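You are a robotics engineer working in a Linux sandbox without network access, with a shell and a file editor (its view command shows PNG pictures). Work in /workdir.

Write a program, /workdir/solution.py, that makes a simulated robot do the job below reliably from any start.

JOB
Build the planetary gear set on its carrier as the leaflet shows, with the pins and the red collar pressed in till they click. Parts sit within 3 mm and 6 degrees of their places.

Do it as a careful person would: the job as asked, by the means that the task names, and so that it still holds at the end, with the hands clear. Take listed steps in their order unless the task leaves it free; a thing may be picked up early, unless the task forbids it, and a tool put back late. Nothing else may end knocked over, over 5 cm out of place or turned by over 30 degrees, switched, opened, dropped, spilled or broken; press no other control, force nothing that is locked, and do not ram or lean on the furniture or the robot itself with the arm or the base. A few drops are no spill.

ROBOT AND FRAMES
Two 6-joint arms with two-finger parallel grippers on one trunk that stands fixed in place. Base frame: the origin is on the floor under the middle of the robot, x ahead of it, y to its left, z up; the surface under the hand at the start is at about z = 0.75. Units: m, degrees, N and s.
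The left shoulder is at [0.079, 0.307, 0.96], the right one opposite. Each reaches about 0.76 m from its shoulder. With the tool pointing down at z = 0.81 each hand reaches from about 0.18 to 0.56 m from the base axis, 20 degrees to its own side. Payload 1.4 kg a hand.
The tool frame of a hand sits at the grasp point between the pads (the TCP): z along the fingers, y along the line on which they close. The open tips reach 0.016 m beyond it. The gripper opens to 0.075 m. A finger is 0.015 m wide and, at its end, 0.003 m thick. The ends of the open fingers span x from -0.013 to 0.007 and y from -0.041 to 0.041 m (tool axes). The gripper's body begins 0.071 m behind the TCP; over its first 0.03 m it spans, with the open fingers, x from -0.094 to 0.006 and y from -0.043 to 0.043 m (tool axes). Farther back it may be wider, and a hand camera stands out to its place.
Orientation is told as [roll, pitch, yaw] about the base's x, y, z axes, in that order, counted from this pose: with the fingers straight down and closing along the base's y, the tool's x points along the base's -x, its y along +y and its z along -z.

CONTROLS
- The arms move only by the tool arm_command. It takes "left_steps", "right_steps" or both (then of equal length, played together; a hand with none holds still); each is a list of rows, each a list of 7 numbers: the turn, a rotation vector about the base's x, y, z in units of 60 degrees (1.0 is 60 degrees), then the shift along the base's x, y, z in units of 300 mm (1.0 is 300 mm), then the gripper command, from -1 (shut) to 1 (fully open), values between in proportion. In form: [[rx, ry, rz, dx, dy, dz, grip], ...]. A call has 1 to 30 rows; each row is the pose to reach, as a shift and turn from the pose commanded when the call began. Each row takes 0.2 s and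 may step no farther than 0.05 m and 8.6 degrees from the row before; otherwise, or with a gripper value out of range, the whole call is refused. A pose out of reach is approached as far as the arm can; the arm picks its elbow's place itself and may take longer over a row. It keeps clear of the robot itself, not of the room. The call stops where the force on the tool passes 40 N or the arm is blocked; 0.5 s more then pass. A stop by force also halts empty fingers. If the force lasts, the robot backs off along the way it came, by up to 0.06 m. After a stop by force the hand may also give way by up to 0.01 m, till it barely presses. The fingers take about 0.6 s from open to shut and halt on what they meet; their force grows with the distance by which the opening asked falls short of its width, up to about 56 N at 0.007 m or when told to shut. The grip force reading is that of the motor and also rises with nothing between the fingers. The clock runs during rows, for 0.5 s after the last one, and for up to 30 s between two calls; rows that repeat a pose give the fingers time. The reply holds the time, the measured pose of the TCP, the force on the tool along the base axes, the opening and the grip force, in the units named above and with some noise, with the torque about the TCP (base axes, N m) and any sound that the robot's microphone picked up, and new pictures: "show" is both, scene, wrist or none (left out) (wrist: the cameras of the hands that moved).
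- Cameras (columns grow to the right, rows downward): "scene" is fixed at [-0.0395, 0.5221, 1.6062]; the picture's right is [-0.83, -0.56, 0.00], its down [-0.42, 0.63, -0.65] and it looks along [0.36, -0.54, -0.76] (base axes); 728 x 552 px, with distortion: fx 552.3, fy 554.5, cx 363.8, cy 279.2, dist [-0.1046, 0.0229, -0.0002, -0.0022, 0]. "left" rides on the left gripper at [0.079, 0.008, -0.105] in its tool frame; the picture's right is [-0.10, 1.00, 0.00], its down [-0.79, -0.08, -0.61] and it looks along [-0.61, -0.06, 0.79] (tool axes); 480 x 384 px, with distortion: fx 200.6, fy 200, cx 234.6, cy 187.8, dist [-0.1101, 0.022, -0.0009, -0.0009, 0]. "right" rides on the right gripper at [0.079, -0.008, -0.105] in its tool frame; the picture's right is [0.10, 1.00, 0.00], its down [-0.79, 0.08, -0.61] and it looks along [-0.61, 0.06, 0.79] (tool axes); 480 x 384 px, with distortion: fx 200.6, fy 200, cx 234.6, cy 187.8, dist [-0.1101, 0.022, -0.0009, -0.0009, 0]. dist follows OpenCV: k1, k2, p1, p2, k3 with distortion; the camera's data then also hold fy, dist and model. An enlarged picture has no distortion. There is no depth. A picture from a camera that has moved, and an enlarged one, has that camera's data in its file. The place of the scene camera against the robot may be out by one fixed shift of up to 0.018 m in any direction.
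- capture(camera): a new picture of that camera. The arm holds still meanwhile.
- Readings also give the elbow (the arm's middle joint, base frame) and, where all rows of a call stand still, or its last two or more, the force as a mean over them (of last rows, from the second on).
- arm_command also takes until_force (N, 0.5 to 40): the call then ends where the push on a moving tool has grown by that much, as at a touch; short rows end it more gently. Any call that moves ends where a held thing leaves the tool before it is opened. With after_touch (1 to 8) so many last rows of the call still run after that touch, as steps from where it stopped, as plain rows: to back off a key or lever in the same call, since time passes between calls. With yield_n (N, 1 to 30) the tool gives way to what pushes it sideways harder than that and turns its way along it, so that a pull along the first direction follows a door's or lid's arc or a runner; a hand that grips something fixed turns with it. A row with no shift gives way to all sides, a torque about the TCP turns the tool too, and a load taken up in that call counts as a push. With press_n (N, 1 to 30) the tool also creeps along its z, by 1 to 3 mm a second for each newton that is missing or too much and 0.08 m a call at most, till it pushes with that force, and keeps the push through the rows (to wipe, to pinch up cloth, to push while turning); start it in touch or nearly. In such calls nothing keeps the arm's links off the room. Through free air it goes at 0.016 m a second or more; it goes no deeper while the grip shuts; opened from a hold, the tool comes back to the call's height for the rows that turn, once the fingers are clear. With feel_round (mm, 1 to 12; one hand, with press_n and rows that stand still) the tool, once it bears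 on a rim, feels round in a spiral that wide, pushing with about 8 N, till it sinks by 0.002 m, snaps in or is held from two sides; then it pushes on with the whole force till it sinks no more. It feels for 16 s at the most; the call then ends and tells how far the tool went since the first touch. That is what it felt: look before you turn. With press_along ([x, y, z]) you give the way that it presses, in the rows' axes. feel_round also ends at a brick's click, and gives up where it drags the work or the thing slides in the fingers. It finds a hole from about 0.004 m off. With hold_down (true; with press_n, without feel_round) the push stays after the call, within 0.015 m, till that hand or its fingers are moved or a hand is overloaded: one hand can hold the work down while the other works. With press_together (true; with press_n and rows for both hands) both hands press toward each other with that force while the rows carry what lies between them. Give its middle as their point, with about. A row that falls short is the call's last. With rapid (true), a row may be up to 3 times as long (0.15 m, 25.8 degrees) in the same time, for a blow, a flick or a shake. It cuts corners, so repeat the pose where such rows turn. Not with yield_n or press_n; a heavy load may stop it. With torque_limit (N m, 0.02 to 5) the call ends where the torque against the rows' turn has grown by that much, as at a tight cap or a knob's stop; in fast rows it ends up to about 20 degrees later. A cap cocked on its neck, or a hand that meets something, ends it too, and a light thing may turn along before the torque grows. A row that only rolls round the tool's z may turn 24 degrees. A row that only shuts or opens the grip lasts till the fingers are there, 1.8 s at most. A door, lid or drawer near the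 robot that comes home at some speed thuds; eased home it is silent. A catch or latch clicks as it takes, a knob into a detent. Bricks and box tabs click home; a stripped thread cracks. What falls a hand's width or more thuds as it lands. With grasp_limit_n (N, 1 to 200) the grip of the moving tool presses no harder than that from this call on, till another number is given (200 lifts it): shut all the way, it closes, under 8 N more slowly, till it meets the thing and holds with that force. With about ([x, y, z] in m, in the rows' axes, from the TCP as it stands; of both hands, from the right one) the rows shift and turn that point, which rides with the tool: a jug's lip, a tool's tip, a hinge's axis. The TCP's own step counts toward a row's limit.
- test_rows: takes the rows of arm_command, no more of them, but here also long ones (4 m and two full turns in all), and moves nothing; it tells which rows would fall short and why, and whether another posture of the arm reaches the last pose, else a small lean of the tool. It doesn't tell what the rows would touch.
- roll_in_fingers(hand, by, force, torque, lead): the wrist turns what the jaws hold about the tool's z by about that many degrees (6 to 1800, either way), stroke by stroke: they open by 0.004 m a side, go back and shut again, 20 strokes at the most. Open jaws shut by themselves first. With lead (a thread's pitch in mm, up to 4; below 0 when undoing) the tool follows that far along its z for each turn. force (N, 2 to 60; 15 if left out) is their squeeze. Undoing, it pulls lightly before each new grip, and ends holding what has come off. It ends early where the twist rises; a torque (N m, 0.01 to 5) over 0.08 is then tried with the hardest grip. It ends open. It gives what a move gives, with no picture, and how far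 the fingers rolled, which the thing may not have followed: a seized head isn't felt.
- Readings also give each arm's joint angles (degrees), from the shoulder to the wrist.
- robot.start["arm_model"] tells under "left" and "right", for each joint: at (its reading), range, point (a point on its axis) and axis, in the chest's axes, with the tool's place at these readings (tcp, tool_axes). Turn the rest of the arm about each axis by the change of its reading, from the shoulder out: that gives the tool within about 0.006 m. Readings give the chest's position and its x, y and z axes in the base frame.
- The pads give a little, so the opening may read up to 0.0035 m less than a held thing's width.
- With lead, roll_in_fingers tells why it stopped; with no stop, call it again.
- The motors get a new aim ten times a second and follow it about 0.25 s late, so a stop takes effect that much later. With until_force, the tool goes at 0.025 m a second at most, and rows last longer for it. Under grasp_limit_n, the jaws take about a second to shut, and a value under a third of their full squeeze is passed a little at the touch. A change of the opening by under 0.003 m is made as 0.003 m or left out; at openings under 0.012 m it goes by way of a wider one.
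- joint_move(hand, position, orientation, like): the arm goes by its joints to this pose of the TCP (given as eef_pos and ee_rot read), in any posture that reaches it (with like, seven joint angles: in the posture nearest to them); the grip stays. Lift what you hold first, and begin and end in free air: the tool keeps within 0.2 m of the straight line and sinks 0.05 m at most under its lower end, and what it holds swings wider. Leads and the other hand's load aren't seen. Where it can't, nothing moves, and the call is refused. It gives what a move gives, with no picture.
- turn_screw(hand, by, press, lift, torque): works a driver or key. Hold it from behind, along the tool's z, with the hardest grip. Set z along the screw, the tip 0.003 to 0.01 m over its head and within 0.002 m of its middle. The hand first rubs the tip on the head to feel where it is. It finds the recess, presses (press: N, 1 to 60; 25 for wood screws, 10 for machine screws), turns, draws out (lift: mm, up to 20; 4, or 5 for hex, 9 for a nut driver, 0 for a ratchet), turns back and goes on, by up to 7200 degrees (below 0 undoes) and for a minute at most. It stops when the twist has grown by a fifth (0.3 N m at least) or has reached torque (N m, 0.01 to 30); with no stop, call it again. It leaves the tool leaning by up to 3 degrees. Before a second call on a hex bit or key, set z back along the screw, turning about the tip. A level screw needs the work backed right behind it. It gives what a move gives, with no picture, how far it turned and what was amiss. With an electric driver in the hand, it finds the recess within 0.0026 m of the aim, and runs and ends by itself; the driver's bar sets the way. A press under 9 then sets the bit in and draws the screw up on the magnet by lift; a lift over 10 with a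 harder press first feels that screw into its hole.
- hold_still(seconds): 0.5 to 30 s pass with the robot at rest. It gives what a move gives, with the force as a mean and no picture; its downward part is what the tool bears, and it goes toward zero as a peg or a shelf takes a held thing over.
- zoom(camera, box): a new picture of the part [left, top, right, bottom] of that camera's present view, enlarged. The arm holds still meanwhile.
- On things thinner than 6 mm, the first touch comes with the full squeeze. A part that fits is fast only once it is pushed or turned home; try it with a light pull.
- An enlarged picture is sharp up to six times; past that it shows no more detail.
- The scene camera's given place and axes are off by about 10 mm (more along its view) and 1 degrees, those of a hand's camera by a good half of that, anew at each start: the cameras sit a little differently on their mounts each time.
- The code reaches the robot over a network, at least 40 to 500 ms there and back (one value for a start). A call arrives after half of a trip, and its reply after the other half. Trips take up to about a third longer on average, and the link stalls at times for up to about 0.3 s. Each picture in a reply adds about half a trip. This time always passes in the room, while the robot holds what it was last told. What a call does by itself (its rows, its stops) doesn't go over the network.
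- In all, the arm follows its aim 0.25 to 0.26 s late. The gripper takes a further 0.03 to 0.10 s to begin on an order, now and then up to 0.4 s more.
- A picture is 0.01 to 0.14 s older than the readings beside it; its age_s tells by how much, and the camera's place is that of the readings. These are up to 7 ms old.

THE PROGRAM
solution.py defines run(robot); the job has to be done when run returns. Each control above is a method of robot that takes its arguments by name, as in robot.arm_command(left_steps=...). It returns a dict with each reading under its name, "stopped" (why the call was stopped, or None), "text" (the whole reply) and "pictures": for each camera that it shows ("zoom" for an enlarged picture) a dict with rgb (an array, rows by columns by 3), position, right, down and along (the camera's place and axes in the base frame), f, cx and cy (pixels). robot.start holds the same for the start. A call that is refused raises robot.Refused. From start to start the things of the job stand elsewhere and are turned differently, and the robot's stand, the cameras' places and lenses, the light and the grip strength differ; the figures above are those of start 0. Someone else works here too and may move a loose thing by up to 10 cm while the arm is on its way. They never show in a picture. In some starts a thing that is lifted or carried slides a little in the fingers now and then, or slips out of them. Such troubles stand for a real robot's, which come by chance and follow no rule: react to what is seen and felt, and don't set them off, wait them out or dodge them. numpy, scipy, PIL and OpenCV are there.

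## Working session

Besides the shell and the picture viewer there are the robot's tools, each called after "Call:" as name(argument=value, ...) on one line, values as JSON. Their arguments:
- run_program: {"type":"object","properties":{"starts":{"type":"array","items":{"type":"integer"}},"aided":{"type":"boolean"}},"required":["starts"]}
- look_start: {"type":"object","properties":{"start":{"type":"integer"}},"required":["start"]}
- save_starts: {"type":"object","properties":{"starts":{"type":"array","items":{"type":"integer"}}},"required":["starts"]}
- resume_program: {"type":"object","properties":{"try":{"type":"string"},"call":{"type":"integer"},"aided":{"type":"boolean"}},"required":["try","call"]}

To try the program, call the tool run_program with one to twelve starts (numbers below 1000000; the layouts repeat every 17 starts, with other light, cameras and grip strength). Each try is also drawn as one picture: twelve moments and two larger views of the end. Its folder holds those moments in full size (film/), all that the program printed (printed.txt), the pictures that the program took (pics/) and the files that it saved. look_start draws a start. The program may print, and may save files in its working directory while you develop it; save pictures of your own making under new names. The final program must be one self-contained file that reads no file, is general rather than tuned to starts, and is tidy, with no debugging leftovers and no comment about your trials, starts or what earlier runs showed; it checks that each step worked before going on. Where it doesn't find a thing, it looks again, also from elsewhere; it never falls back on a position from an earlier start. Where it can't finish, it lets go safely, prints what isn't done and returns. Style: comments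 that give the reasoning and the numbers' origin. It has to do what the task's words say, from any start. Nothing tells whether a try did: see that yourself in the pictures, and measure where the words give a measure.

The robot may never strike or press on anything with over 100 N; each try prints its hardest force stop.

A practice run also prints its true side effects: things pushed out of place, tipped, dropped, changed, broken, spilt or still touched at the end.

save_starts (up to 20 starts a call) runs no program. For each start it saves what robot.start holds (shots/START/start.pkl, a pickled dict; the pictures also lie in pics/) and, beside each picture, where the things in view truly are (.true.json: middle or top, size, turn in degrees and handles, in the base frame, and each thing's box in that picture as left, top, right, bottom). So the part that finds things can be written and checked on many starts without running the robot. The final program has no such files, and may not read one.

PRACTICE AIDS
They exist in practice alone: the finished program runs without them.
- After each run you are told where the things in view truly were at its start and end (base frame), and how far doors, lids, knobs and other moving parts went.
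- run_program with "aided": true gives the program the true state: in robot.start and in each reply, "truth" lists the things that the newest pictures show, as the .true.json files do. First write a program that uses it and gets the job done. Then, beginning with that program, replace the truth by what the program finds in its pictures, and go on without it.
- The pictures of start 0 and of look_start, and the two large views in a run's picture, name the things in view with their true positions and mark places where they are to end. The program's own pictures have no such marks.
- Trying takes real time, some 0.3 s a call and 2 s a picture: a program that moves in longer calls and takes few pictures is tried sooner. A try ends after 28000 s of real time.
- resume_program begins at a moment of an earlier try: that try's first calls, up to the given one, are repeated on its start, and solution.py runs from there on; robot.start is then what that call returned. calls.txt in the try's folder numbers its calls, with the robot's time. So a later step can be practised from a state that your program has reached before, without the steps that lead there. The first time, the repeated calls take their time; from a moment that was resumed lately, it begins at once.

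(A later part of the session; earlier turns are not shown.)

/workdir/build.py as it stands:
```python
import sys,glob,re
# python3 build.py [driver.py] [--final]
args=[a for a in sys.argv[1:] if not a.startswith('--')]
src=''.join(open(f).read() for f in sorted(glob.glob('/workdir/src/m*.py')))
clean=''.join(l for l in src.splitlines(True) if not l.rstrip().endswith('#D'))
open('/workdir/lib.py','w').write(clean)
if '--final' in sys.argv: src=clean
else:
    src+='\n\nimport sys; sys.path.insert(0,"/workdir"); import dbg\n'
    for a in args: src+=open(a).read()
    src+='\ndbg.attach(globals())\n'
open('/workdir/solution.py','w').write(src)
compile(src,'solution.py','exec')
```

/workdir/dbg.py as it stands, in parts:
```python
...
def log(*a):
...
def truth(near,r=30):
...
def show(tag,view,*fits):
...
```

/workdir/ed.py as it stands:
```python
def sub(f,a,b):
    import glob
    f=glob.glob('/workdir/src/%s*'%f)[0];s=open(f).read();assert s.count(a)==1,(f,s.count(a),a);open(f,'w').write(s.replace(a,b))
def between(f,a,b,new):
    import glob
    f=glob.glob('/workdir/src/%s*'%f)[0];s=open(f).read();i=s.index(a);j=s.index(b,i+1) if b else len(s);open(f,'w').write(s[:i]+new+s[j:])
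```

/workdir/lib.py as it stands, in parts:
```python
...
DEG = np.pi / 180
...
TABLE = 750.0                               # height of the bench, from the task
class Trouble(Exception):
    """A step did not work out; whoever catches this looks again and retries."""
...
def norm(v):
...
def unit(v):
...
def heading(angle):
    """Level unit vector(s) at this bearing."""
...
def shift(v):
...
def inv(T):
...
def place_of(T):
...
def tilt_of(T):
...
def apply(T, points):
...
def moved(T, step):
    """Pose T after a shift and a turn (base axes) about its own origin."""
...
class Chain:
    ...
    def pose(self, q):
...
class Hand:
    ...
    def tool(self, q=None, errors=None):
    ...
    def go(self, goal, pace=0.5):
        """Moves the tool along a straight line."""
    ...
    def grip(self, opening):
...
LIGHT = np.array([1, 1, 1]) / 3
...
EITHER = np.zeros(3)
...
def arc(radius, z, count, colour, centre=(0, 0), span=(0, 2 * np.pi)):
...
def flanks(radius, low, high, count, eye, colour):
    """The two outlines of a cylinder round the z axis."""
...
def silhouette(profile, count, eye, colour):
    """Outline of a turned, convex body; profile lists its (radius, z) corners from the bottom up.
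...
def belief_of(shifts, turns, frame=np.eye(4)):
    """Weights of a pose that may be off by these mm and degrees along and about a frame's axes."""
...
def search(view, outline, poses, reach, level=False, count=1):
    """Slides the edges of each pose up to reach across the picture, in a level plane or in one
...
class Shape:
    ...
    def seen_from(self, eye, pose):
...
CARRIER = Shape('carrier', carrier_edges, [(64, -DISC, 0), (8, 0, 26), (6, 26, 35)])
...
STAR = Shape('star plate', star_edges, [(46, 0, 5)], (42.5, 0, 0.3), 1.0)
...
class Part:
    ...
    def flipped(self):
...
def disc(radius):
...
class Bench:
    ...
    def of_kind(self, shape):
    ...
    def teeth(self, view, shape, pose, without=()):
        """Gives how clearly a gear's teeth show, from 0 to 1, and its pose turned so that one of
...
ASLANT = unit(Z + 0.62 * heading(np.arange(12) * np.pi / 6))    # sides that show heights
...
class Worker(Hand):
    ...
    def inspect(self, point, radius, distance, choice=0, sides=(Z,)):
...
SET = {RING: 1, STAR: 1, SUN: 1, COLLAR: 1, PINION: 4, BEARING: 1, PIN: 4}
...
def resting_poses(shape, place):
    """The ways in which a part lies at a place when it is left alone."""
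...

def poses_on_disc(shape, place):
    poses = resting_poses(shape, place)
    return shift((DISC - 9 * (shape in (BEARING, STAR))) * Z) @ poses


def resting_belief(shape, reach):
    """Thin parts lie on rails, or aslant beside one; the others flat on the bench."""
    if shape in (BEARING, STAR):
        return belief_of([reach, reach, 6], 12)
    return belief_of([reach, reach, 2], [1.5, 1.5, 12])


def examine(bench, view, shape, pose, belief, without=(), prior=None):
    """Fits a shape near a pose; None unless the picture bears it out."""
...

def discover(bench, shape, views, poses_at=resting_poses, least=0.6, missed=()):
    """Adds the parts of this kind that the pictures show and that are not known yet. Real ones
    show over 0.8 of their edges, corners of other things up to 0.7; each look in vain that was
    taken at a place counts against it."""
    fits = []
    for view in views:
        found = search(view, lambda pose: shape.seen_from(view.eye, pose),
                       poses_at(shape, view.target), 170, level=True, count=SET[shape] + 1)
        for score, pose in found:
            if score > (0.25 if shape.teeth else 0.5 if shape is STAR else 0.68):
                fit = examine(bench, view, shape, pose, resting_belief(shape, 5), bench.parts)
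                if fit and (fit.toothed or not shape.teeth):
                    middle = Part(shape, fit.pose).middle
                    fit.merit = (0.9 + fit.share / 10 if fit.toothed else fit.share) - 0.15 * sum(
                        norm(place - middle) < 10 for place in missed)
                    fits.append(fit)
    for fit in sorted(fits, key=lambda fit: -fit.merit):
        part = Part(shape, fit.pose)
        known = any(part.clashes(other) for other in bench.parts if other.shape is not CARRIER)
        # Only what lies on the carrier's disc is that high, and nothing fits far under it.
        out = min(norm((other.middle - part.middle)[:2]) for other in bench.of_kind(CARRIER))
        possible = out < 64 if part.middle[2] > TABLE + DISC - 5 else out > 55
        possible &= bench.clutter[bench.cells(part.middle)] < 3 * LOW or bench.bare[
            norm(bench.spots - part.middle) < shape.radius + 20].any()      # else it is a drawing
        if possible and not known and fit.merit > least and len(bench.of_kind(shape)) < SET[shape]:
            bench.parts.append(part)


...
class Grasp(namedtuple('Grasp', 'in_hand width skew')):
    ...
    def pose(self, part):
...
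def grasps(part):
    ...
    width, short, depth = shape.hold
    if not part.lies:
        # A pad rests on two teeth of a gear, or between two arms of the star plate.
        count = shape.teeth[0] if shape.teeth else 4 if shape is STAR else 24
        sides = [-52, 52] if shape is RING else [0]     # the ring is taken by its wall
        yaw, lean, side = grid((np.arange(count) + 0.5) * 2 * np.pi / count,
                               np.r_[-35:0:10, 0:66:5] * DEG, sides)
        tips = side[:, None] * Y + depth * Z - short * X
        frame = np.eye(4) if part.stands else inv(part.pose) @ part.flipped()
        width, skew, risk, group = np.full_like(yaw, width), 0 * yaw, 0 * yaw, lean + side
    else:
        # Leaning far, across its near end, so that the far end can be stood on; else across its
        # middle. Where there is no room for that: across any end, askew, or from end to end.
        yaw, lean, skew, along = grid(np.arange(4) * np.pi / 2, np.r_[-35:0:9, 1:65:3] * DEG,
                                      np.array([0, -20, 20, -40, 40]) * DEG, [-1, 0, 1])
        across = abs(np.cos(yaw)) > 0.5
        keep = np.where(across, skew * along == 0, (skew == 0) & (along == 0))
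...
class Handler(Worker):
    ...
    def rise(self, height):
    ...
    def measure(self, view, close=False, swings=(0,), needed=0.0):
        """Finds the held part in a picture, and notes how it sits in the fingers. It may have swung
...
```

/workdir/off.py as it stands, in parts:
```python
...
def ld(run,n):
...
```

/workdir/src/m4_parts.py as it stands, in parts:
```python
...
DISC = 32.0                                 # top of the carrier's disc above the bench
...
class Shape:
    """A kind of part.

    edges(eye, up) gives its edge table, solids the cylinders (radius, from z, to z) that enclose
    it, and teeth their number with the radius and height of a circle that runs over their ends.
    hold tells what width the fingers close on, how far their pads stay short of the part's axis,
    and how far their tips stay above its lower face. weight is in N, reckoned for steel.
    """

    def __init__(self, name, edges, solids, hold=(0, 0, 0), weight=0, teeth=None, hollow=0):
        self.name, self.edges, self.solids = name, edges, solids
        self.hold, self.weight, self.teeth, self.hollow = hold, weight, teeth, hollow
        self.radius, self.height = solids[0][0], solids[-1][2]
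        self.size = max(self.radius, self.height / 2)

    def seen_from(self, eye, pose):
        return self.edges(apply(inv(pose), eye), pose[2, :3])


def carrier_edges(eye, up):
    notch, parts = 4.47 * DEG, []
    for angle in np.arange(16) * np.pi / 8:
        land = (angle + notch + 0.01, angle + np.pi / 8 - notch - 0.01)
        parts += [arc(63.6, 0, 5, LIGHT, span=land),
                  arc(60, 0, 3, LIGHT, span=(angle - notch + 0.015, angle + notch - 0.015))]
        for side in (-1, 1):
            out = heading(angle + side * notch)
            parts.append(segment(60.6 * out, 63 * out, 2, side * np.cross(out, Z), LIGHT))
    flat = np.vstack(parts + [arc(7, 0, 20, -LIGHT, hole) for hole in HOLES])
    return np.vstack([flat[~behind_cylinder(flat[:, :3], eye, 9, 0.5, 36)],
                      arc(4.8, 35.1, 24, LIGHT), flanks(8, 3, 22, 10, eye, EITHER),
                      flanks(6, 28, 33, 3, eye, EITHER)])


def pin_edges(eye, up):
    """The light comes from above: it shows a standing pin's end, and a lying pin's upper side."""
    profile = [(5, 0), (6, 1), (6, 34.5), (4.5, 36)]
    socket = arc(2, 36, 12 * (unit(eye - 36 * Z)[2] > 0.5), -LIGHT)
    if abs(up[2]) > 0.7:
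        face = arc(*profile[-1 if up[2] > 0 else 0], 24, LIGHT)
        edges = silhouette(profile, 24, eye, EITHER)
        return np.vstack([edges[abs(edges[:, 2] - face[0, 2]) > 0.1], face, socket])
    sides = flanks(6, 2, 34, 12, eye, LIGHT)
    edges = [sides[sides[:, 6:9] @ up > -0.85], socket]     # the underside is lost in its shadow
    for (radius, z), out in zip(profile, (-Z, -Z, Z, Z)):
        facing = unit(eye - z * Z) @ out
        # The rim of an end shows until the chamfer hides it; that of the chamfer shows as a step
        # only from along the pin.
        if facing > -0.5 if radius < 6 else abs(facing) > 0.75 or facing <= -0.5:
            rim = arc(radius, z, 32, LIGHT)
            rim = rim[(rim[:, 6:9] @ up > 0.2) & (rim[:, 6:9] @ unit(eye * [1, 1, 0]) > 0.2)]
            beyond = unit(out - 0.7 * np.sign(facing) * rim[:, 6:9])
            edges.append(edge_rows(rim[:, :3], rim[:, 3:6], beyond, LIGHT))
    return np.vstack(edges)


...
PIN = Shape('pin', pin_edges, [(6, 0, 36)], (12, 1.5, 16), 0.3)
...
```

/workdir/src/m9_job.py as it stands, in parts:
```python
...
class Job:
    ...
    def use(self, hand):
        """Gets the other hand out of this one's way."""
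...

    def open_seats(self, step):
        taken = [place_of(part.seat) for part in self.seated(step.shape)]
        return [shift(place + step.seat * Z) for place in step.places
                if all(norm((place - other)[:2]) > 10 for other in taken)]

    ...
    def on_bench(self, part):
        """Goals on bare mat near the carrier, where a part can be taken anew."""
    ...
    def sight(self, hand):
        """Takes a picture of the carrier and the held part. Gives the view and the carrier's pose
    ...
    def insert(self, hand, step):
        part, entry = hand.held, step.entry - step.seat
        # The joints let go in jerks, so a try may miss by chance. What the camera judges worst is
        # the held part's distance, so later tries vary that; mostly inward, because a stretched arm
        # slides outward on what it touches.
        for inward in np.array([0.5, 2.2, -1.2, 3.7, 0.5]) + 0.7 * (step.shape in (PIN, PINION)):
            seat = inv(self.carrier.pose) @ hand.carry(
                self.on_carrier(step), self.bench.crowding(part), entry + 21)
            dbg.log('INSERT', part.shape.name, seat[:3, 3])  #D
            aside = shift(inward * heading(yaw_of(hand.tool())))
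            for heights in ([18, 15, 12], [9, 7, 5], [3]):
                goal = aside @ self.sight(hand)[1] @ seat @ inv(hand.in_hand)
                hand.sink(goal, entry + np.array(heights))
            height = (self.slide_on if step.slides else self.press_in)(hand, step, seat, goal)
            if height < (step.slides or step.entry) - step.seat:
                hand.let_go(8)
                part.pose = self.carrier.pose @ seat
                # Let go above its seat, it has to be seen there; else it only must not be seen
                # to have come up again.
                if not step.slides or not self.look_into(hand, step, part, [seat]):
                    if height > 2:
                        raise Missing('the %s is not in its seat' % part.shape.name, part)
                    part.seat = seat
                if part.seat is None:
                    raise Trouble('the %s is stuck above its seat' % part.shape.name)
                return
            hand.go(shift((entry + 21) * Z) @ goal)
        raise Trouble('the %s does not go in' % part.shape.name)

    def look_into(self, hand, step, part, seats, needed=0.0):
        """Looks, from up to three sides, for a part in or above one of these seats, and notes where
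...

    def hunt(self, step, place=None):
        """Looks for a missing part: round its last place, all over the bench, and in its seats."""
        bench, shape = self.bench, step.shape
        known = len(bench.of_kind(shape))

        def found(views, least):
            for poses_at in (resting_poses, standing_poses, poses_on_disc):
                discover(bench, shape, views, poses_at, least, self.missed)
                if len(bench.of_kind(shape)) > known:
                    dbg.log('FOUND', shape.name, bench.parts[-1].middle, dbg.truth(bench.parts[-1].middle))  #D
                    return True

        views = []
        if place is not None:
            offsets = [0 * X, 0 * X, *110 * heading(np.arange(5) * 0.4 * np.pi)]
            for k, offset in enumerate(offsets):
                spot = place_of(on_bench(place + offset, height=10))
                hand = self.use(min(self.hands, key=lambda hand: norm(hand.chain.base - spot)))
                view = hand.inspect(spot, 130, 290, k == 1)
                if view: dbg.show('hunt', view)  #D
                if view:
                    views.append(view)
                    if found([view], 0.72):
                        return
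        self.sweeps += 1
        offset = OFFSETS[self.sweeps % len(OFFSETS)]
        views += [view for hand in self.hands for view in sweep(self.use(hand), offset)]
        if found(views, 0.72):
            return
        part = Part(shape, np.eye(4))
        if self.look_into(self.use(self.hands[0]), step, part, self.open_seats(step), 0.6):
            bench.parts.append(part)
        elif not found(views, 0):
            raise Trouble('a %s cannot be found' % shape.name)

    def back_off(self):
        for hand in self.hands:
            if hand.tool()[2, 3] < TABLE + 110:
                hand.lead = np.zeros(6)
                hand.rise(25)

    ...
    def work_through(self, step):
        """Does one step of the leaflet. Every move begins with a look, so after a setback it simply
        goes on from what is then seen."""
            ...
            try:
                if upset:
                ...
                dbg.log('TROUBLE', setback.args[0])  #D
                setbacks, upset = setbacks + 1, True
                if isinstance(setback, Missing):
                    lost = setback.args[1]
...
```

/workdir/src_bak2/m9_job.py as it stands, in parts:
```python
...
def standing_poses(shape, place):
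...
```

```bash
cd /workdir && python3 - <<'E'
from ed import *
import re
s=open('src/m4_parts.py').read()
s=s.replace('_edges(eye, up):','_edges(eye, pose):')
s=s.replace("edges(eye, up) gives its edge table, solids","edges(eye, pose) gives its edge table, solids")
s=s.replace("return self.edges(apply(inv(pose), eye), pose[2, :3])","return self.edges(apply(inv(pose), eye), pose)")
open('src/m4_parts.py','w').write(s)
between('m4','def pin_edges(','    sides = flanks(6, 2, 34','''def pin_edges(eye, pose):
    """The light comes from above: it shows a standing pin's end, and the upper side of a pin that
    lies on the mat. On the bright disc, a pin may be lighter or darker than what is behind it."""
    profile, up = [(5, 0), (6, 1), (6, 34.5), (4.5, 36)], pose[2, :3]
    socket = arc(2, 36, 12 * (unit(eye - 36 * Z)[2] > 0.5), -LIGHT)
    if abs(up[2]) > 0.7:
        face = arc(*profile[-1 if up[2] > 0 else 0], 24, LIGHT)
        edges = silhouette(profile, 24, eye, EITHER)
        return np.vstack([edges[abs(edges[:, 2] - face[0, 2]) > 0.1], face, socket])
    if apply(pose, 18 * Z)[2] > TABLE + DISC - 5:
        facing = unit(eye - 18 * Z)[2]
        face = arc(*profile[-1 if facing > 0 else 0], 24 * (abs(facing) > 0.3), EITHER)
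        return np.vstack([silhouette(profile, 24, eye, EITHER), face, socket])
''')
E
python3 build.py; cat > o46.py <<'E'
from off import *
new=pin_edges
def old(eye,pose): return new(eye,shift(-100*Z)@pose)
for f in sorted(glob.glob('runs/03[2-9]*/log.txt')):
    run=f.split('/')[1];kind=None
    for l in open(f):
        w=l.split()
        if len(w)>3 and w[1]=='PICK': kind=w[3]
        if len(w)>3 and w[1]=='held' and kind=='pin' and re.search(r'tilt ([5-9]\d|1[0-2]\d)$',l.strip()) and glob.glob(f'runs/{run}/d/{int(w[0]):04d}_carry.jpg'):
            job,h,v=ld(run,int(w[0]));row=[]
            if h.held is None: continue
            ih=h.in_hand.copy()
            for e in (old,new):
                PIN.edges=e;h.in_hand=ih.copy();h.taken=ih.copy();g=h.measure(v,True)
                row.append('%.2f %s'%(g.support,dbg.d6(v.tool@ih,g.pose).round(1)) if g else '-')
            print(run,w[0],row)
E
python3 o46.py; rm -f log.txt
```

```text
032_start0 126 ['1.00 [-0.2 -0.9 -0.6 -0.  -0.1  0.2]', '0.78 [-0.5  1.1 -0.7  0.2  0.7 -1. ]']
032_start0 163 ['0.99 [-0.2 -0.9 -0.6 -0.  -0.1  0.1]', '0.99 [-0.1 -0.9 -0.7  0.   0.1 -0.1]']
032_start12 129 ['0.79 [-0.   0.   0.   0.  -0.2  0.2]', '0.78 [-0.  -0.   0.   0.  -0.1 -0. ]']
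032_start12 328 ['0.93 [ 0.4  0.7 -0.6 -0.1 -0.1 -0.2]', '0.94 [-1.3 -1.8  0.5  0.6  1.   1.6]']
032_start12 441 ['0.77 [-0.3  0.1  0.1  0.   0.1 -0. ]', '0.82 [ 0.3 -0.1 -0.3  0.   0.1 -0. ]']
032_start19 476 ['0.53 [ 0.   0.5 -0.4 -0.  -0.3 -0.2]', '0.97 [ 0.  -1.  -1.7 -0.  -0.1  0.5]']
032_start20 215 ['0.90 [ 0.7  1.1 -0.9 -0.1 -0.2 -0.3]', '1.00 [-1.4  0.4 -1.1  0.2  0.4  0.6]']
032_start20 249 ['-', '0.78 [ 0.1  0.2 -0.4  0.1  0.3  0.1]']
032_start20 249 ['-', '0.78 [ 0.1  0.2 -0.4  0.1  0.3  0.1]']
032_start20 390 ['0.80 [-0.1  0.   0.   0.   0.  -0. ]', '0.94 [ 0.4 -0.1 -0.3  0.   0.1  0.1]']
032_start20 647 ['0.85 [ 0.5  0.9 -0.7 -0.  -0.1 -0.1]', '0.96 [-0.1 -0.9 -0.7  0.3  0.5  0.7]']
032_start20 682 ['-', '0.85 [ 0.2  0.4 -0.5  0.1  0.3  0.5]']
032_start20 682 ['-', '0.85 [ 0.2  0.4 -0.5  0.1  0.3  0.5]']
032_start20 689 ['0.60 [ 0.4 -0.2 -0.1 -0.  -0.1 -0. ]', '0.90 [ 0.2 -0.   0.  -0.  -0.1  0.1]']
032_start20 724 ['-', '0.92 [ 0.1 -0.2 -0.1  0.1  0.1 -0.1]']
032_start20 1228 ['0.99 [-0.   0.   0.5  0.   0.  -0.1]', '0.99 [ 0.1  0.9 -0.3 -0.2  0.  -0.1]']
032_start20 1261 ['0.91 [ 0.2 -0.8 -0.6 -0.   0.  -0.1]', '1.00 [-0.1  0.3 -0.9 -0.4  1.6 -2.5]']
032_start20 1336 ['0.69 [ 0.2  0.4  0.3  0.   0.  -0. ]', '0.69 [ 0.2  0.4  0.3  0.   0.  -0. ]']
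032_start20 1336 ['0.69 [ 0.2  0.4  0.3  0.   0.  -0. ]', '0.69 [ 0.2  0.4  0.3  0.   0.  -0. ]']
032_start20 1339 ['0.70 [ 1.2  0.1 -0.4  0.1  0.8 -1.7]', '0.70 [ 1.2  0.1 -0.4  0.1  0.8 -1.7]']
032_start20 1382 ['0.70 [ 0.1  0.4 -0.3  0.1 -0.   0. ]', '0.91 [ 0.1  0.3 -0.  -0.1  0.   0. ]']
032_start22 122 ['0.63 [ 0.1 -0.  -0.9  0.  -0.2  0.2]', '0.90 [ 0.   0.6 -1.  -0.   0.4 -0.7]']
032_start22 312 ['0.74 [ 0.   0.2 -0.2  0.1  0.  -0. ]', '0.80 [ 0.1  0.4 -0.7 -3.2 -0.  -0.3]']
032_start3 137 ['1.00 [ 0.4  0.8 -0.7 -0.  -0.  -0.1]', '0.96 [-1.3 -2.1  0.6  0.5  0.9  1.2]']
032_start32 131 ['0.68 [ 0.  -0.5 -0.3  0.  -0.1  0.2]', '0.70 [ 0.6 -0.5 -0.4  0.  -0.3  0.5]']
032_start32 318 ['0.60 [ 0.   0.   0.1  0.5 -0.3 -0. ]', '0.88 [-0.1 -0.1  0.1 -1.3  0.7  0.1]']
032_start7 209 ['0.64 [ 1.2  0.4  0.4 -0.6 -0.2  2.3]', '0.92 [ 1.4  0.   0.2 -0.8 -0.2  1.9]']
032_start7 360 ['1.00 [0.1 0.  0.2 0.1 0.1 0.2]', '1.00 [0.1 0.  0.9 0.2 0.1 0.3]']
032_start9 469 ['-', '0.94 [-0.   1.7  0.3 -1.1  0.3 -1.3]']
032_start9 469 ['-', '0.94 [-0.   1.7  0.3 -1.1  0.3 -1.3]']
036_start0 127 ['1.00 [-0.2 -1.  -0.7 -0.  -0.1  0. ]', '0.99 [-0.6 -0.8 -0.7  0.1  0.2 -0.3]']
036_start0 164 ['1.00 [-0.2 -1.  -0.7 -0.  -0.2  0.2]', '1.00 [ 0.  -1.2 -0.8  0.   0.1 -0.2]']
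036_start12 127 ['0.70 [-0.2 -0.2 -0.1  0.  -0.1  0. ]', '0.79 [ 0.  -0.1 -0.1  0.  -0.3  0.6]']
036_start12 353 ['0.86 [ 0.5  0.8 -0.7  0.1  0.1  0.2]', '0.89 [ 1.  -1.3 -0.8  0.9  1.6  2.5]']
036_start20 116 ['0.54 [ 2.5  4.3  7.6 -0.  -0.1  1. ]', '1.00 [-0.  -0.  -0.5 -0.2 -0.4 -0.2]']
036_start20 116 ['0.54 [ 2.5  4.3  7.6 -0.  -0.1  1. ]', '1.00 [-0.  -0.  -0.5 -0.2 -0.4 -0.2]']
036_start20 149 ['-', '0.78 [ 0.4  0.4 -0.3  0.2  0.7  0.6]']
036_start20 149 ['-', '0.78 [ 0.4  0.4 -0.3  0.2  0.7  0.6]']
036_start20 406 ['-', '1.00 [-0.9  0.3 -0.9  0.   0.1 -0.7]']
036_start20 406 ['-', '1.00 [-0.9  0.3 -0.9  0.   0.1 -0.7]']
036_start20 438 ['-', '0.83 [0.4 0.4 0.  0.  0.2 0.6]']
036_start20 438 ['-', '0.83 [0.4 0.4 0.  0.  0.2 0.6]']
036_start20 868 ['0.78 [ 0.5 -0.2 -0.2 -0.  -0.2  0. ]', '0.91 [ 0.5 -0.2 -0.3 -0.  -0.   0. ]']
036_start20 902 ['-', '0.84 [ 0.4  0.2 -0.2  0.   0.2  0.1]']
036_start20 902 ['-', '0.84 [ 0.4  0.2 -0.2  0.   0.2  0.1]']
036_start20 1158 ['0.71 [ 1.2 -0.2  0.5 -3.1  2.1 -0.2]', '0.80 [-0.7 -2.1 -3.4 -2.   1.3  0.8]']
036_start20 1167 ['0.69 [-0.2 -0.3 -1.1 -0.9  0.3  0.3]', '0.75 [-2.1 -2.6 -3.   0.9 -0.3  1.4]']
036_start3 119 ['0.87 [ 0.6  0.9 -0.8 -0.2 -0.4 -0.6]', '1.00 [-0.3 -0.5 -0.9  0.2  0.4  0.5]']
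036_start3 231 ['1.00 [ 0.6  1.  -0.8  0.   0.1  0.2]', '1.00 [-1.3  0.4 -1.1  0.4  0.7  0.8]']
036_start5 121 ['0.86 [ 0.  -0.4 -0.3  0.  -0.2  0.3]', '0.97 [ 0.1  0.4 -0.3 -0.   0.2 -0.5]']
036_start5 232 ['0.75 [-0.1  0.   0.1  0.   0.1 -0. ]', '0.75 [ 0.  -0.  -0.2  0.1  0.4 -0. ]']
036_start5 420 ['0.70 [-0.  -0.4  0.4 -0.1 -0.   0. ]', '0.82 [ 0.  -0.5  0.2  0.3  0.   0. ]']
036_start9 388 ['0.62 [ 2.  -0.8  4.7 -0.6  0.2  0.6]', '0.94 [ 0.3 -0.6 -0.7 -0.6  0.2  0.1]']
037_start11 367 ['0.98 [ 0.5 -0.8 -0.7 -0.1  0.1 -0.2]', '0.97 [ 0.5 -0.8 -0.7 -0.2  0.3 -0.5]']
037_start15 134 ['0.88 [ 0.  -0.9 -0.7 -0.   0.1 -0.2]', '0.88 [ 0.  -1.  -0.7 -0.   0.4 -0.9]']
037_start20 116 ['0.56 [-1.8  2.  -0.1 -1.  -1.8 -2.1]', '0.53 [-1.7  2.2 -0.3 -0.5 -0.8  0.2]']
037_start20 147 ['-', '0.81 [ 0.3 -0.1 -0.3  0.3  1.1 -0.6]']
037_start20 147 ['-', '0.81 [ 0.3 -0.1 -0.3  0.3  1.1 -0.6]']
037_start20 261 ['-', '1.00 [-1.   0.1 -1.2  0.1  0.1 -0.6]']
037_start20 294 ['-', '0.81 [ 0.1 -0.1 -0.3  0.   0.1 -0.7]']
037_start20 294 ['-', '0.81 [ 0.1 -0.1 -0.3  0.   0.1 -0.7]']
037_start20 509 ['0.76 [-0.1  0.   0.   0.   0.  -0. ]', '0.90 [ 0.4 -0.1 -0.4  0.   0.2  0. ]']
037_start20 544 ['-', '0.83 [ 0.2 -0.2 -0.4  0.   0.1 -0.9]']
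037_start20 544 ['-', '0.83 [ 0.2 -0.2 -0.4  0.   0.1 -0.9]']
037_start5 121 ['0.90 [ 0.  -0.4 -0.3  0.  -0.1  0.1]', '1.00 [ 0.1  0.4 -0.3 -0.   0.6 -1.1]']
037_start5 257 ['0.76 [-0.1  0.   0.1  0.   0.1  0. ]', '0.76 [ 0.1 -0.1 -0.2  0.   0.1 -0.1]']
037_start5 446 ['0.65 [-0.  -0.2  0.2 -0.1 -0.   0. ]', '0.73 [ 0.  -0.3  0.1  0.4  0.  -0.3]']
037_start7 260 ['0.66 [-0.1  0.4 -0.1 -0.1 -0.   0.1]', '0.89 [-0.1  0.2  0.  -0.2 -0.1  0.1]']
037_start7 381 ['0.98 [-0.  -0.   0.2  0.5  0.3  0. ]', '0.96 [-0.  -0.1  1.1  0.3  0.2  0.1]']
037_start9 302 ['0.72 [ 0.   0.9 -0.7 -0.  -0.5 -0.7]', '0.91 [ 0.1 -1.  -0.7 -0.   0.9  1.2]']
037_start9 413 ['0.71 [ 3.9 -1.5 -3.8  0.2 -1.1  0.5]', '0.81 [ 5.1 -0.  -4.4  0.1 -0.1 -6. ]']
038_start35 126 ['1.00 [-0.2 -1.  -0.7 -0.1 -0.4  0.6]', '1.00 [-0.1 -1.1 -0.7 -0.1 -0.3  0.4]']
038_start35 414 ['0.95 [ 0.7  0.8 -0.8  0.5  0.5  1. ]', '1.00 [-0.1  1.5 -0.8  0.7  0.7  1.3]']
038_start36 204 ['0.98 [-0.2 -0.9 -0.7 -0.1 -0.2  0.4]', '0.78 [ 1.9  0.1 -0.9  0.2  0.7 -1.1]']
038_start36 399 ['0.79 [ 0.  0. -0.  0. -0. -0.]', '0.64 [ 0.3  0.  -0.3  0.  -0.1 -0.1]']
038_start37 116 ['0.80 [ 0.6  1.  -0.8 -0.2 -0.3 -0.6]', '0.98 [-0.9 -0.1 -1.1  0.1  0.1  0.1]']
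038_start37 404 ['0.61 [ 0.1  0.2  0.2  0.4 -0.  -0.1]', '0.99 [ 0.2  0.4 -0.9 -1.5  0.  -0.2]']
038_start37 438 ['0.97 [ 0.3 -1.  -0.7  0.1 -0.3  0.6]', '0.81 [-0.2  0.7 -0.9 -0.1  0.4 -0.7]']
038_start38 209 ['0.85 [ 0.2 -1.1 -0.8  0.1 -0.8  1.2]', '0.86 [-0.3  0.7 -0.8 -0.   0.3 -0.7]']
038_start38 398 ['0.61 [ 0.  0. -0.  0.  0. -0.]', '0.59 [-0.1  0.3 -0.1  0.   0.  -0. ]']
038_start40 128 ['0.70 [-0.6 -0.  -1.1  0.  -0.2  0.1]', '0.92 [ 0.3 -0.9 -0.8  0.  -0.3  0.4]']
038_start40 266 ['0.97 [-0.2  0.9 -0.7 -0.   0.  -0. ]', '0.73 [ 1.4 -0.3 -0.9 -0.  -0.  -0.1]']
038_start40 385 ['0.92 [ 0.6  0.7 -0.8  0.3  0.3  0.4]', '0.85 [-0.6 -0.6 -0.8  0.7  0.7  0.7]']
038_start42 126 ['0.91 [ 0.7 -0.7 -0.7  0.4 -0.4  0.8]', '0.91 [ 0.7 -0.7 -0.7  0.4 -0.4  0.8]']
038_start42 237 ['0.97 [ 0.   0.4  0.3  0.4  1.7 -2.1]', '0.89 [-1.9  1.9  1.   0.5  2.  -2.4]']
038_start42 349 ['0.97 [ 0.   0.9 -0.7 -0.  -0.3 -0.5]', '0.90 [-0.  -0.8 -0.8  0.   0.4  0.5]']
038_start42 463 ['1.00 [ 0.   0.1  0.   0.1  0.4 -0.6]', '1.00 [ 0.   0.   0.   0.2  0.8 -1.2]']
038_start44 279 ['0.77 [ 0.1  0.  -0.4  0.7 -0.2 -1. ]', '0.90 [-0.5 -0.6 -0.8 -0.2  0.1  0.6]']
038_start44 398 ['-', '-']
038_start44 398 ['-', '-']
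038_start44 439 ['0.88 [ 0.7 -0.5 -0.6  1.  -0.8  2.2]', '0.89 [ 1.2 -0.1 -0.7  1.3 -1.1  2.9]']
038_start47 128 ['0.90 [-0.3  0.1  0.2  0.   0.1  0. ]', '0.81 [ 0.3 -0.1 -0.3  0.   0.  -0. ]']
038_start47 396 ['1.00 [ 0.6  0.7 -0.6  0.2  0.2  0.6]', '1.00 [ 0.8  0.5 -0.7  0.4  0.4  0.7]']
038_start48 125 ['1.00 [-0.2 -1.  -0.7 -0.1 -0.7  1. ]', '1.00 [-0.2 -1.  -0.7 -0.1 -0.3  0.3]']
038_start48 329 ['0.78 [ 0.4 -0.1 -0.3  0.2  0.4  0.2]', '0.63 [-0.9  3.6 -2.8 -0.1  0.1  5.5]']
038_start48 329 ['0.78 [ 0.4 -0.1 -0.3  0.2  0.4  0.2]', '0.63 [-0.9  3.6 -2.8 -0.1  0.1  5.5]']
038_start48 331 ['0.70 [ 0.1 -0.1 -0.4  0.3  0.2  0.1]', '0.67 [-2.   2.8 -1.6  0.4  0.3 -0. ]']
038_start48 365 ['0.74 [-0.3 -1.  -0.7 -0.  -0.2  0.2]', '0.74 [-0.2 -1.  -0.7  0.   0.  -0.1]']
038_start48 485 ['0.78 [-0.2 -0.9 -0.6  0.1  0.3 -0.4]', '0.77 [ 3.  -2.1 -0.9 -0.  -0.   0.2]']
038_start50 288 ['1.00 [-0.2 -1.  -0.7 -0.1 -0.2  0.3]', '0.75 [ 1.5 -1.6 -0.8 -0.  -0.2  0.3]']
038_start50 407 ['-', '0.95 [ 0.  -0.8  0.1  0.1 -0.2 -0.9]']
038_start50 407 ['-', '0.95 [ 0.  -0.8  0.1  0.1 -0.2 -0.9]']
039_start51 129 ['0.96 [-0.2 -0.9 -0.7 -0.  -0.   0. ]', '0.75 [ 1.4 -1.5 -0.9 -0.1 -0.5  0.9]']
039_start51 166 ['1.00 [-0.2 -0.9 -0.7 -0.1 -0.2  0.3]', '1.00 [-0.2 -0.9 -0.7  0.   0.  -0.2]']
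039_start54 200 ['0.96 [ 0.5  0.9 -0.8 -0.  -0.1 -0.1]', '0.94 [-0.4 -0.7 -0.8  0.3  0.5  0.6]']
039_start54 315 ['0.74 [-0.9  2.1 -1.  -0.2 -0.3 -0.3]', '0.94 [-1.2 -0.  -1.   0.3  0.5  0.6]']
039_start63 208 ['0.89 [ 0.  -1.  -0.7 -0.   0.  -0.1]', '0.88 [ 0.  -1.  -0.7 -0.   0.2 -0.3]']
039_start63 324 ['0.95 [ 0.5  0.8 -0.7  0.1  0.2  0.3]', '0.95 [ 0.9 -1.3 -0.9  0.9  1.6  2.4]']
039_start63 474 ['0.73 [-0.4  0.1  0.2  0.   0.1 -0. ]', '0.86 [ 0.2 -0.1 -0.3  0.1  0.2  0. ]']
039_start65 126 ['1.00 [-0.2 -1.  -0.7 -0.1 -0.4  0.5]', '1.00 [ 0.4 -1.2 -0.8 -0.1 -0.7  1. ]']
039_start65 359 ['0.98 [-0.2  0.3  0.4  0.2  0.1 -0.1]', '0.96 [-0.4  0.5  0.4  0.2  0.1 -0.3]']
039_start65 481 ['0.80 [-0.5 -0.5  1.7 -0.6 -2.4 -0.3]', '0.65 [ 2.1 -0.4  0.9 -0.5 -2.1  0.3]']
039_start67 299 ['1.00 [-0.2 -0.9 -0.7 -0.1 -0.2  0.3]', '0.97 [-0.2 -0.9 -0.7  0.   0.   0.1]']
039_start67 413 ['-', '0.94 [ 0.3 -0.4 -0.6  0.  -0.1 -1.4]']
039_start67 413 ['-', '0.94 [ 0.3 -0.4 -0.6  0.  -0.1 -1.4]']
039_start67 452 ['0.65 [-0.1 -0.1  0.1 -0.   0.  -0. ]', '0.78 [ 0.4  0.1 -0.3  0.  -0.  -0.1]']
039_start71 118 ['0.65 [-0.   4.5  6.6 -0.7 -1.3 -3.3]', '0.97 [-0.6 -1.1 -1.8  0.   0.  -0. ]']
039_start71 233 ['0.77 [-0.9  2.  -0.9 -0.5 -0.8 -1.3]', '1.00 [-1.  -0.2 -1.  -0.  -0.1 -0.2]']
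039_start71 456 ['0.95 [-0.4  0.1  0.3  0.1  0.2  0. ]', '0.80 [-0.1  0.  -0.1  0.1  0.3 -0. ]']
039_start82 128 ['0.95 [-0.2 -0.9 -0.7 -0.1 -0.7  0.9]', '0.93 [ 0.3 -1.1 -0.7 -0.2 -0.9  1.1]']
039_start82 351 ['1.00 [-0.2 -0.8 -0.6  0.1  0.2 -0.3]', '1.00 [-0.2 -0.9 -0.6  0.1  0.4 -0.7]']
039_start82 479 ['-', '0.57 [ 1.3 -0.8  0.9  0.9  1.4 -1. ]']
039_start82 479 ['-', '0.57 [ 1.3 -0.8  0.9  0.9  1.4 -1. ]']
039_start82 515 ['0.88 [-0.2 -1.  -0.7 -0.2 -0.7  0.9]', '0.88 [-0.3 -1.  -0.7 -0.2 -0.8  0.8]']
039_start84 129 ['0.96 [-0.2 -1.  -0.8 -0.1 -0.4  0.5]', '0.97 [ 0.2  0.7 -0.7  0.1  0.4 -1. ]']
039_start84 737 ['0.62 [-0.2 -0.2 -0.  -0.   0.   0.1]', '0.98 [ 0.6 -0.6 -0.4 -0.9  0.2 -1.2]']
```

```bash
cd /workdir && python3 - <<'E'
from ed import *
sub('m4','''lies on the mat. On the bright disc, a pin may be lighter or darker than what is behind it."""''','''lies on the mat. Higher up, a pin may be lighter or darker than what is behind it."""''')
between('m7','def poses_on_disc(','def resting_belief(','''def fallen_poses(shape, place, heights):
    """How a part may rest on the carrier: a pin on the disc; any other part also aslant, or at one
    of these heights, on what is already there."""
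    if shape is PIN:
        return shift(DISC * Z) @ (resting_poses(shape, place) + standing_poses(shape, place))
    tips = np.arctan(7 / shape.radius) * heading(np.arange(6) * np.pi / 3)
    return np.array([moved(on_bench(place, yaw, DISC + height), np.r_[0, 0, 0, tip])
                     for yaw in np.arange(9 if shape is STAR else 1) * 10 * DEG
                     for height in heights for tip in (0 * Z, *tips)])


''')
sub('m7','''        # Only what lies on the carrier's disc is that high, and nothing fits far under it.
        out = min(norm((other.middle - part.middle)[:2]) for other in bench.of_kind(CARRIER))
        possible = out < 64 if part.middle[2] > TABLE + DISC - 5 else out > 55
''','''        # Nothing fits far under the carrier's disc.
        possible = norm((bench.of_kind(CARRIER)[0].middle - part.middle)[:2]) > 55
''')
sub('m8',"frame = np.eye(4) if part.stands else inv(part.pose) @ part.flipped()","frame = np.eye(4) if part.pose[2, 2] > 0 else inv(part.pose) @ part.flipped()")
between('m9','    def hunt(self','        views = []','''    def look_on_top(self, hand, step):
        """Looks, from up to three sides, for a part that has fallen on the carrier and not into a
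        seat. Gives that part or None."""
        shape, others = step.shape, [self.carrier, *self.bench.of_kind(step.shape)]
        belief = resting_belief(shape, 5) if shape is PIN else belief_of(5, 15)
        for choice in range(3):
            hand.face(place_of(self.carrier.pose), 210, choice, ASLANT)
            view, carrier = self.sight(hand)
            poses = fallen_poses(shape, place_of(carrier), np.arange(step.seat, step.entry + 2, 7))
            parts = []
            for score, pose in search(view, lambda pose: shape.seen_from(view.eye, pose), poses,
                                      60, level=True, count=8):
                fit = examine(self.bench, view, shape, pose, belief, [self.carrier])
                dbg.log('   top', score, fit and fit.share, fit and fit.support, fit and fit.toothed, fit and Part(shape, fit.pose).middle, fit and tilt_of(fit.pose) / DEG)  #D
                if fit and merit_of(shape, fit, self.missed) > 0.7:
                    part = Part(shape, self.carrier.pose @ inv(carrier) @ fit.pose)
                    ray = unit(view.eye - part.middle)
                    if all(norm(np.cross(other.middle - part.middle, ray)) > 7 for other in others[1:]):
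                        parts.append((fit.share, part, fit))
            if parts:
                _, part, fit = max(parts, key=lambda entry: entry[0])
                dbg.show('top', view, fit)  #D
                return part

    def hunt(self, step, place=None):
        """Looks for a missing part: on the carrier, round its last place, and all over the bench."""
        bench, shape, centre = self.bench, step.shape, place_of(self.carrier.pose)
        known = len(bench.of_kind(shape))

        def found(views, least):
            for poses_at in (resting_poses, standing_poses):
                discover(bench, shape, views, poses_at, least, self.missed)
                if len(bench.of_kind(shape)) > known:
                    dbg.log('FOUND', shape.name, bench.parts[-1].middle, dbg.truth(bench.parts[-1].middle))  #D
                    return True

        def found_on_carrier():
            hand, part = self.nearest_hand(centre), Part(shape, np.eye(4))
            if not self.look_into(hand, step, part, self.open_seats(step), 0.7):
                part = self.look_on_top(hand, step)
            bench.parts += [part] * bool(part)
            if part: dbg.log('FOUND on carrier', shape.name, part.middle, tilt_of(part.pose) / DEG, part.seat is not None, dbg.truth(part.middle))  #D
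            return part

        over_carrier = place is not None and norm((place - centre)[:2]) < 100
        if over_carrier and found_on_carrier():
            return
''')
between('m9','                spot = place_of(on_bench(place + offset','                if view: dbg','''                spot = place_of(on_bench(place + offset, height=10))
                view = self.nearest_hand(spot).inspect(spot, 130, 290, k == 1)
''')
between('m9','        if found(views, 0.72):\n            return\n        part = Part','    def back_off','''        if not (found(views, 0.72) or (not over_carrier and found_on_carrier()) or found(views, 0)):
            raise Trouble('a %s cannot be found' % shape.name)

''')
sub('m9','''    def open_seats(self''','''    def nearest_hand(self, point):
        return self.use(min(self.hands, key=lambda hand: norm(hand.chain.base - point)))

    def open_seats(self''')
between('m7','def discover(','    for fit in sorted(','''def merit_of(shape, fit, missed):
    """How sure it is that a fit is a real part. Those show over 0.8 of their edges, corners of
    other things up to 0.7; a gear is known by its teeth. Each look in vain that was taken at the
    place counts against it."""
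    middle = Part(shape, fit.pose).middle
    return ((0.9 + fit.share / 10) * fit.toothed if shape.teeth else fit.share) - 0.15 * sum(
        norm(place - middle) < 10 for place in missed)


def discover(bench, shape, views, poses_at=resting_poses, least=0.6, missed=()):
    """Adds the parts of this kind that the pictures show on the bench and that aren't known yet."""
    fits = []
    for view in views:
        found = search(view, lambda pose: shape.seen_from(view.eye, pose),
                       poses_at(shape, view.target), 170, level=True, count=SET[shape] + 1)
        for score, pose in found:
            if score > (0.25 if shape.teeth else 0.5 if shape is STAR else 0.68):
                fit = examine(bench, view, shape, pose, resting_belief(shape, 5), bench.parts)
                if fit:
                    fit.merit = merit_of(shape, fit, missed)
                    fits.append(fit)
''')
sub('m9',"""            aside = shift(inward""","""            dbg.drop(hand, step)  #D
            aside = shift(inward""")
sub('m9',"""                setbacks, upset = setbacks + 1, True
""","""                dbg.troubled(step)  #D
                setbacks, upset = setbacks + 1, True
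""")
s=open('dbg.py').read()
s+='''
DROPS={};TR={}
def spec():
    if not os.path.exists('/workdir/drop'): return None
    st=int(os.getcwd().split('start')[-1]);return st,eval(open('/workdir/drop').read()).get(st)
def drop(hand,step):
    sp=spec()
    if not sp or not sp[1]: return
    k=step.shape.name.split()[0];n=DROPS.get(k,0)
    if n>=sp[1].get(k,0): return
    DROPS[k]=n+1;TR[k]=0;rng=np.random.default_rng([sp[0],n,len(k)]);a=rng.uniform(0,6.28);r=rng.uniform(0,28)
    T=hand.tool();T[:3,3]+=[r*np.cos(a),r*np.sin(a),rng.uniform(0,8)];hand.go(T);log('DROP',k,r)
    hand.grip(hand.gap+rng.uniform(3,8));hand.held_gap=99;held,hand.held=hand.held,None;hand.rise(20);hand.held=held;hand.grip(0)
def troubled(step):
    k=step.shape.name.split()[0]
    if k in TR:
        TR[k]+=1
        if TR[k]>4: raise RuntimeError('gave up after a drop')
'''
open('dbg.py','w').write(s)
open('drop','w').write(str({86:{'pin':3,'bearing':2},87:{'pin':1,'centre':2,'pinion':1},89:{'pinion':4},91:{'bearing':1,'ring':2},93:{'centre':1,'star':2},95:{'pin':1,'collar':2},96:{'star':1,'collar':1},98:{'ring':1,'collar':1},100:{'pinion':1,'ring':1,'star':1}}))
E
python3 build.py && sed -n '/def hunt/,/def back_off/p' src/m9_job.py | tail -28 && python3 -c "import solution"
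```

```text
            hand, part = self.nearest_hand(centre), Part(shape, np.eye(4))
            if not self.look_into(hand, step, part, self.open_seats(step), 0.7):
                part = self.look_on_top(hand, step)
            bench.parts += [part] * bool(part)
            if part: dbg.log('FOUND on carrier', shape.name, part.middle, tilt_of(part.pose) / DEG, part.seat is not None, dbg.truth(part.middle))  #D
            return part

        over_carrier = place is not None and norm((place - centre)[:2]) < 100
        if over_carrier and found_on_carrier():
            return
        views = []
        if place is not None:
            offsets = [0 * X, 0 * X, *110 * heading(np.arange(5) * 0.4 * np.pi)]
            for k, offset in enumerate(offsets):
                spot = place_of(on_bench(place + offset, height=10))
                view = self.nearest_hand(spot).inspect(spot, 130, 290, k == 1)
                if view: dbg.show('hunt', view)  #D
                if view:
                    views.append(view)
                    if found([view], 0.72):
                        return
        self.sweeps += 1
        offset = OFFSETS[self.sweeps % len(OFFSETS)]
        views += [view for hand in self.hands for view in sweep(self.use(hand), offset)]
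        if not (found(views, 0.72) or (not over_carrier and found_on_carrier()) or found(views, 0)):
            raise Trouble('a %s cannot be found' % shape.name)

    def back_off(self):
```

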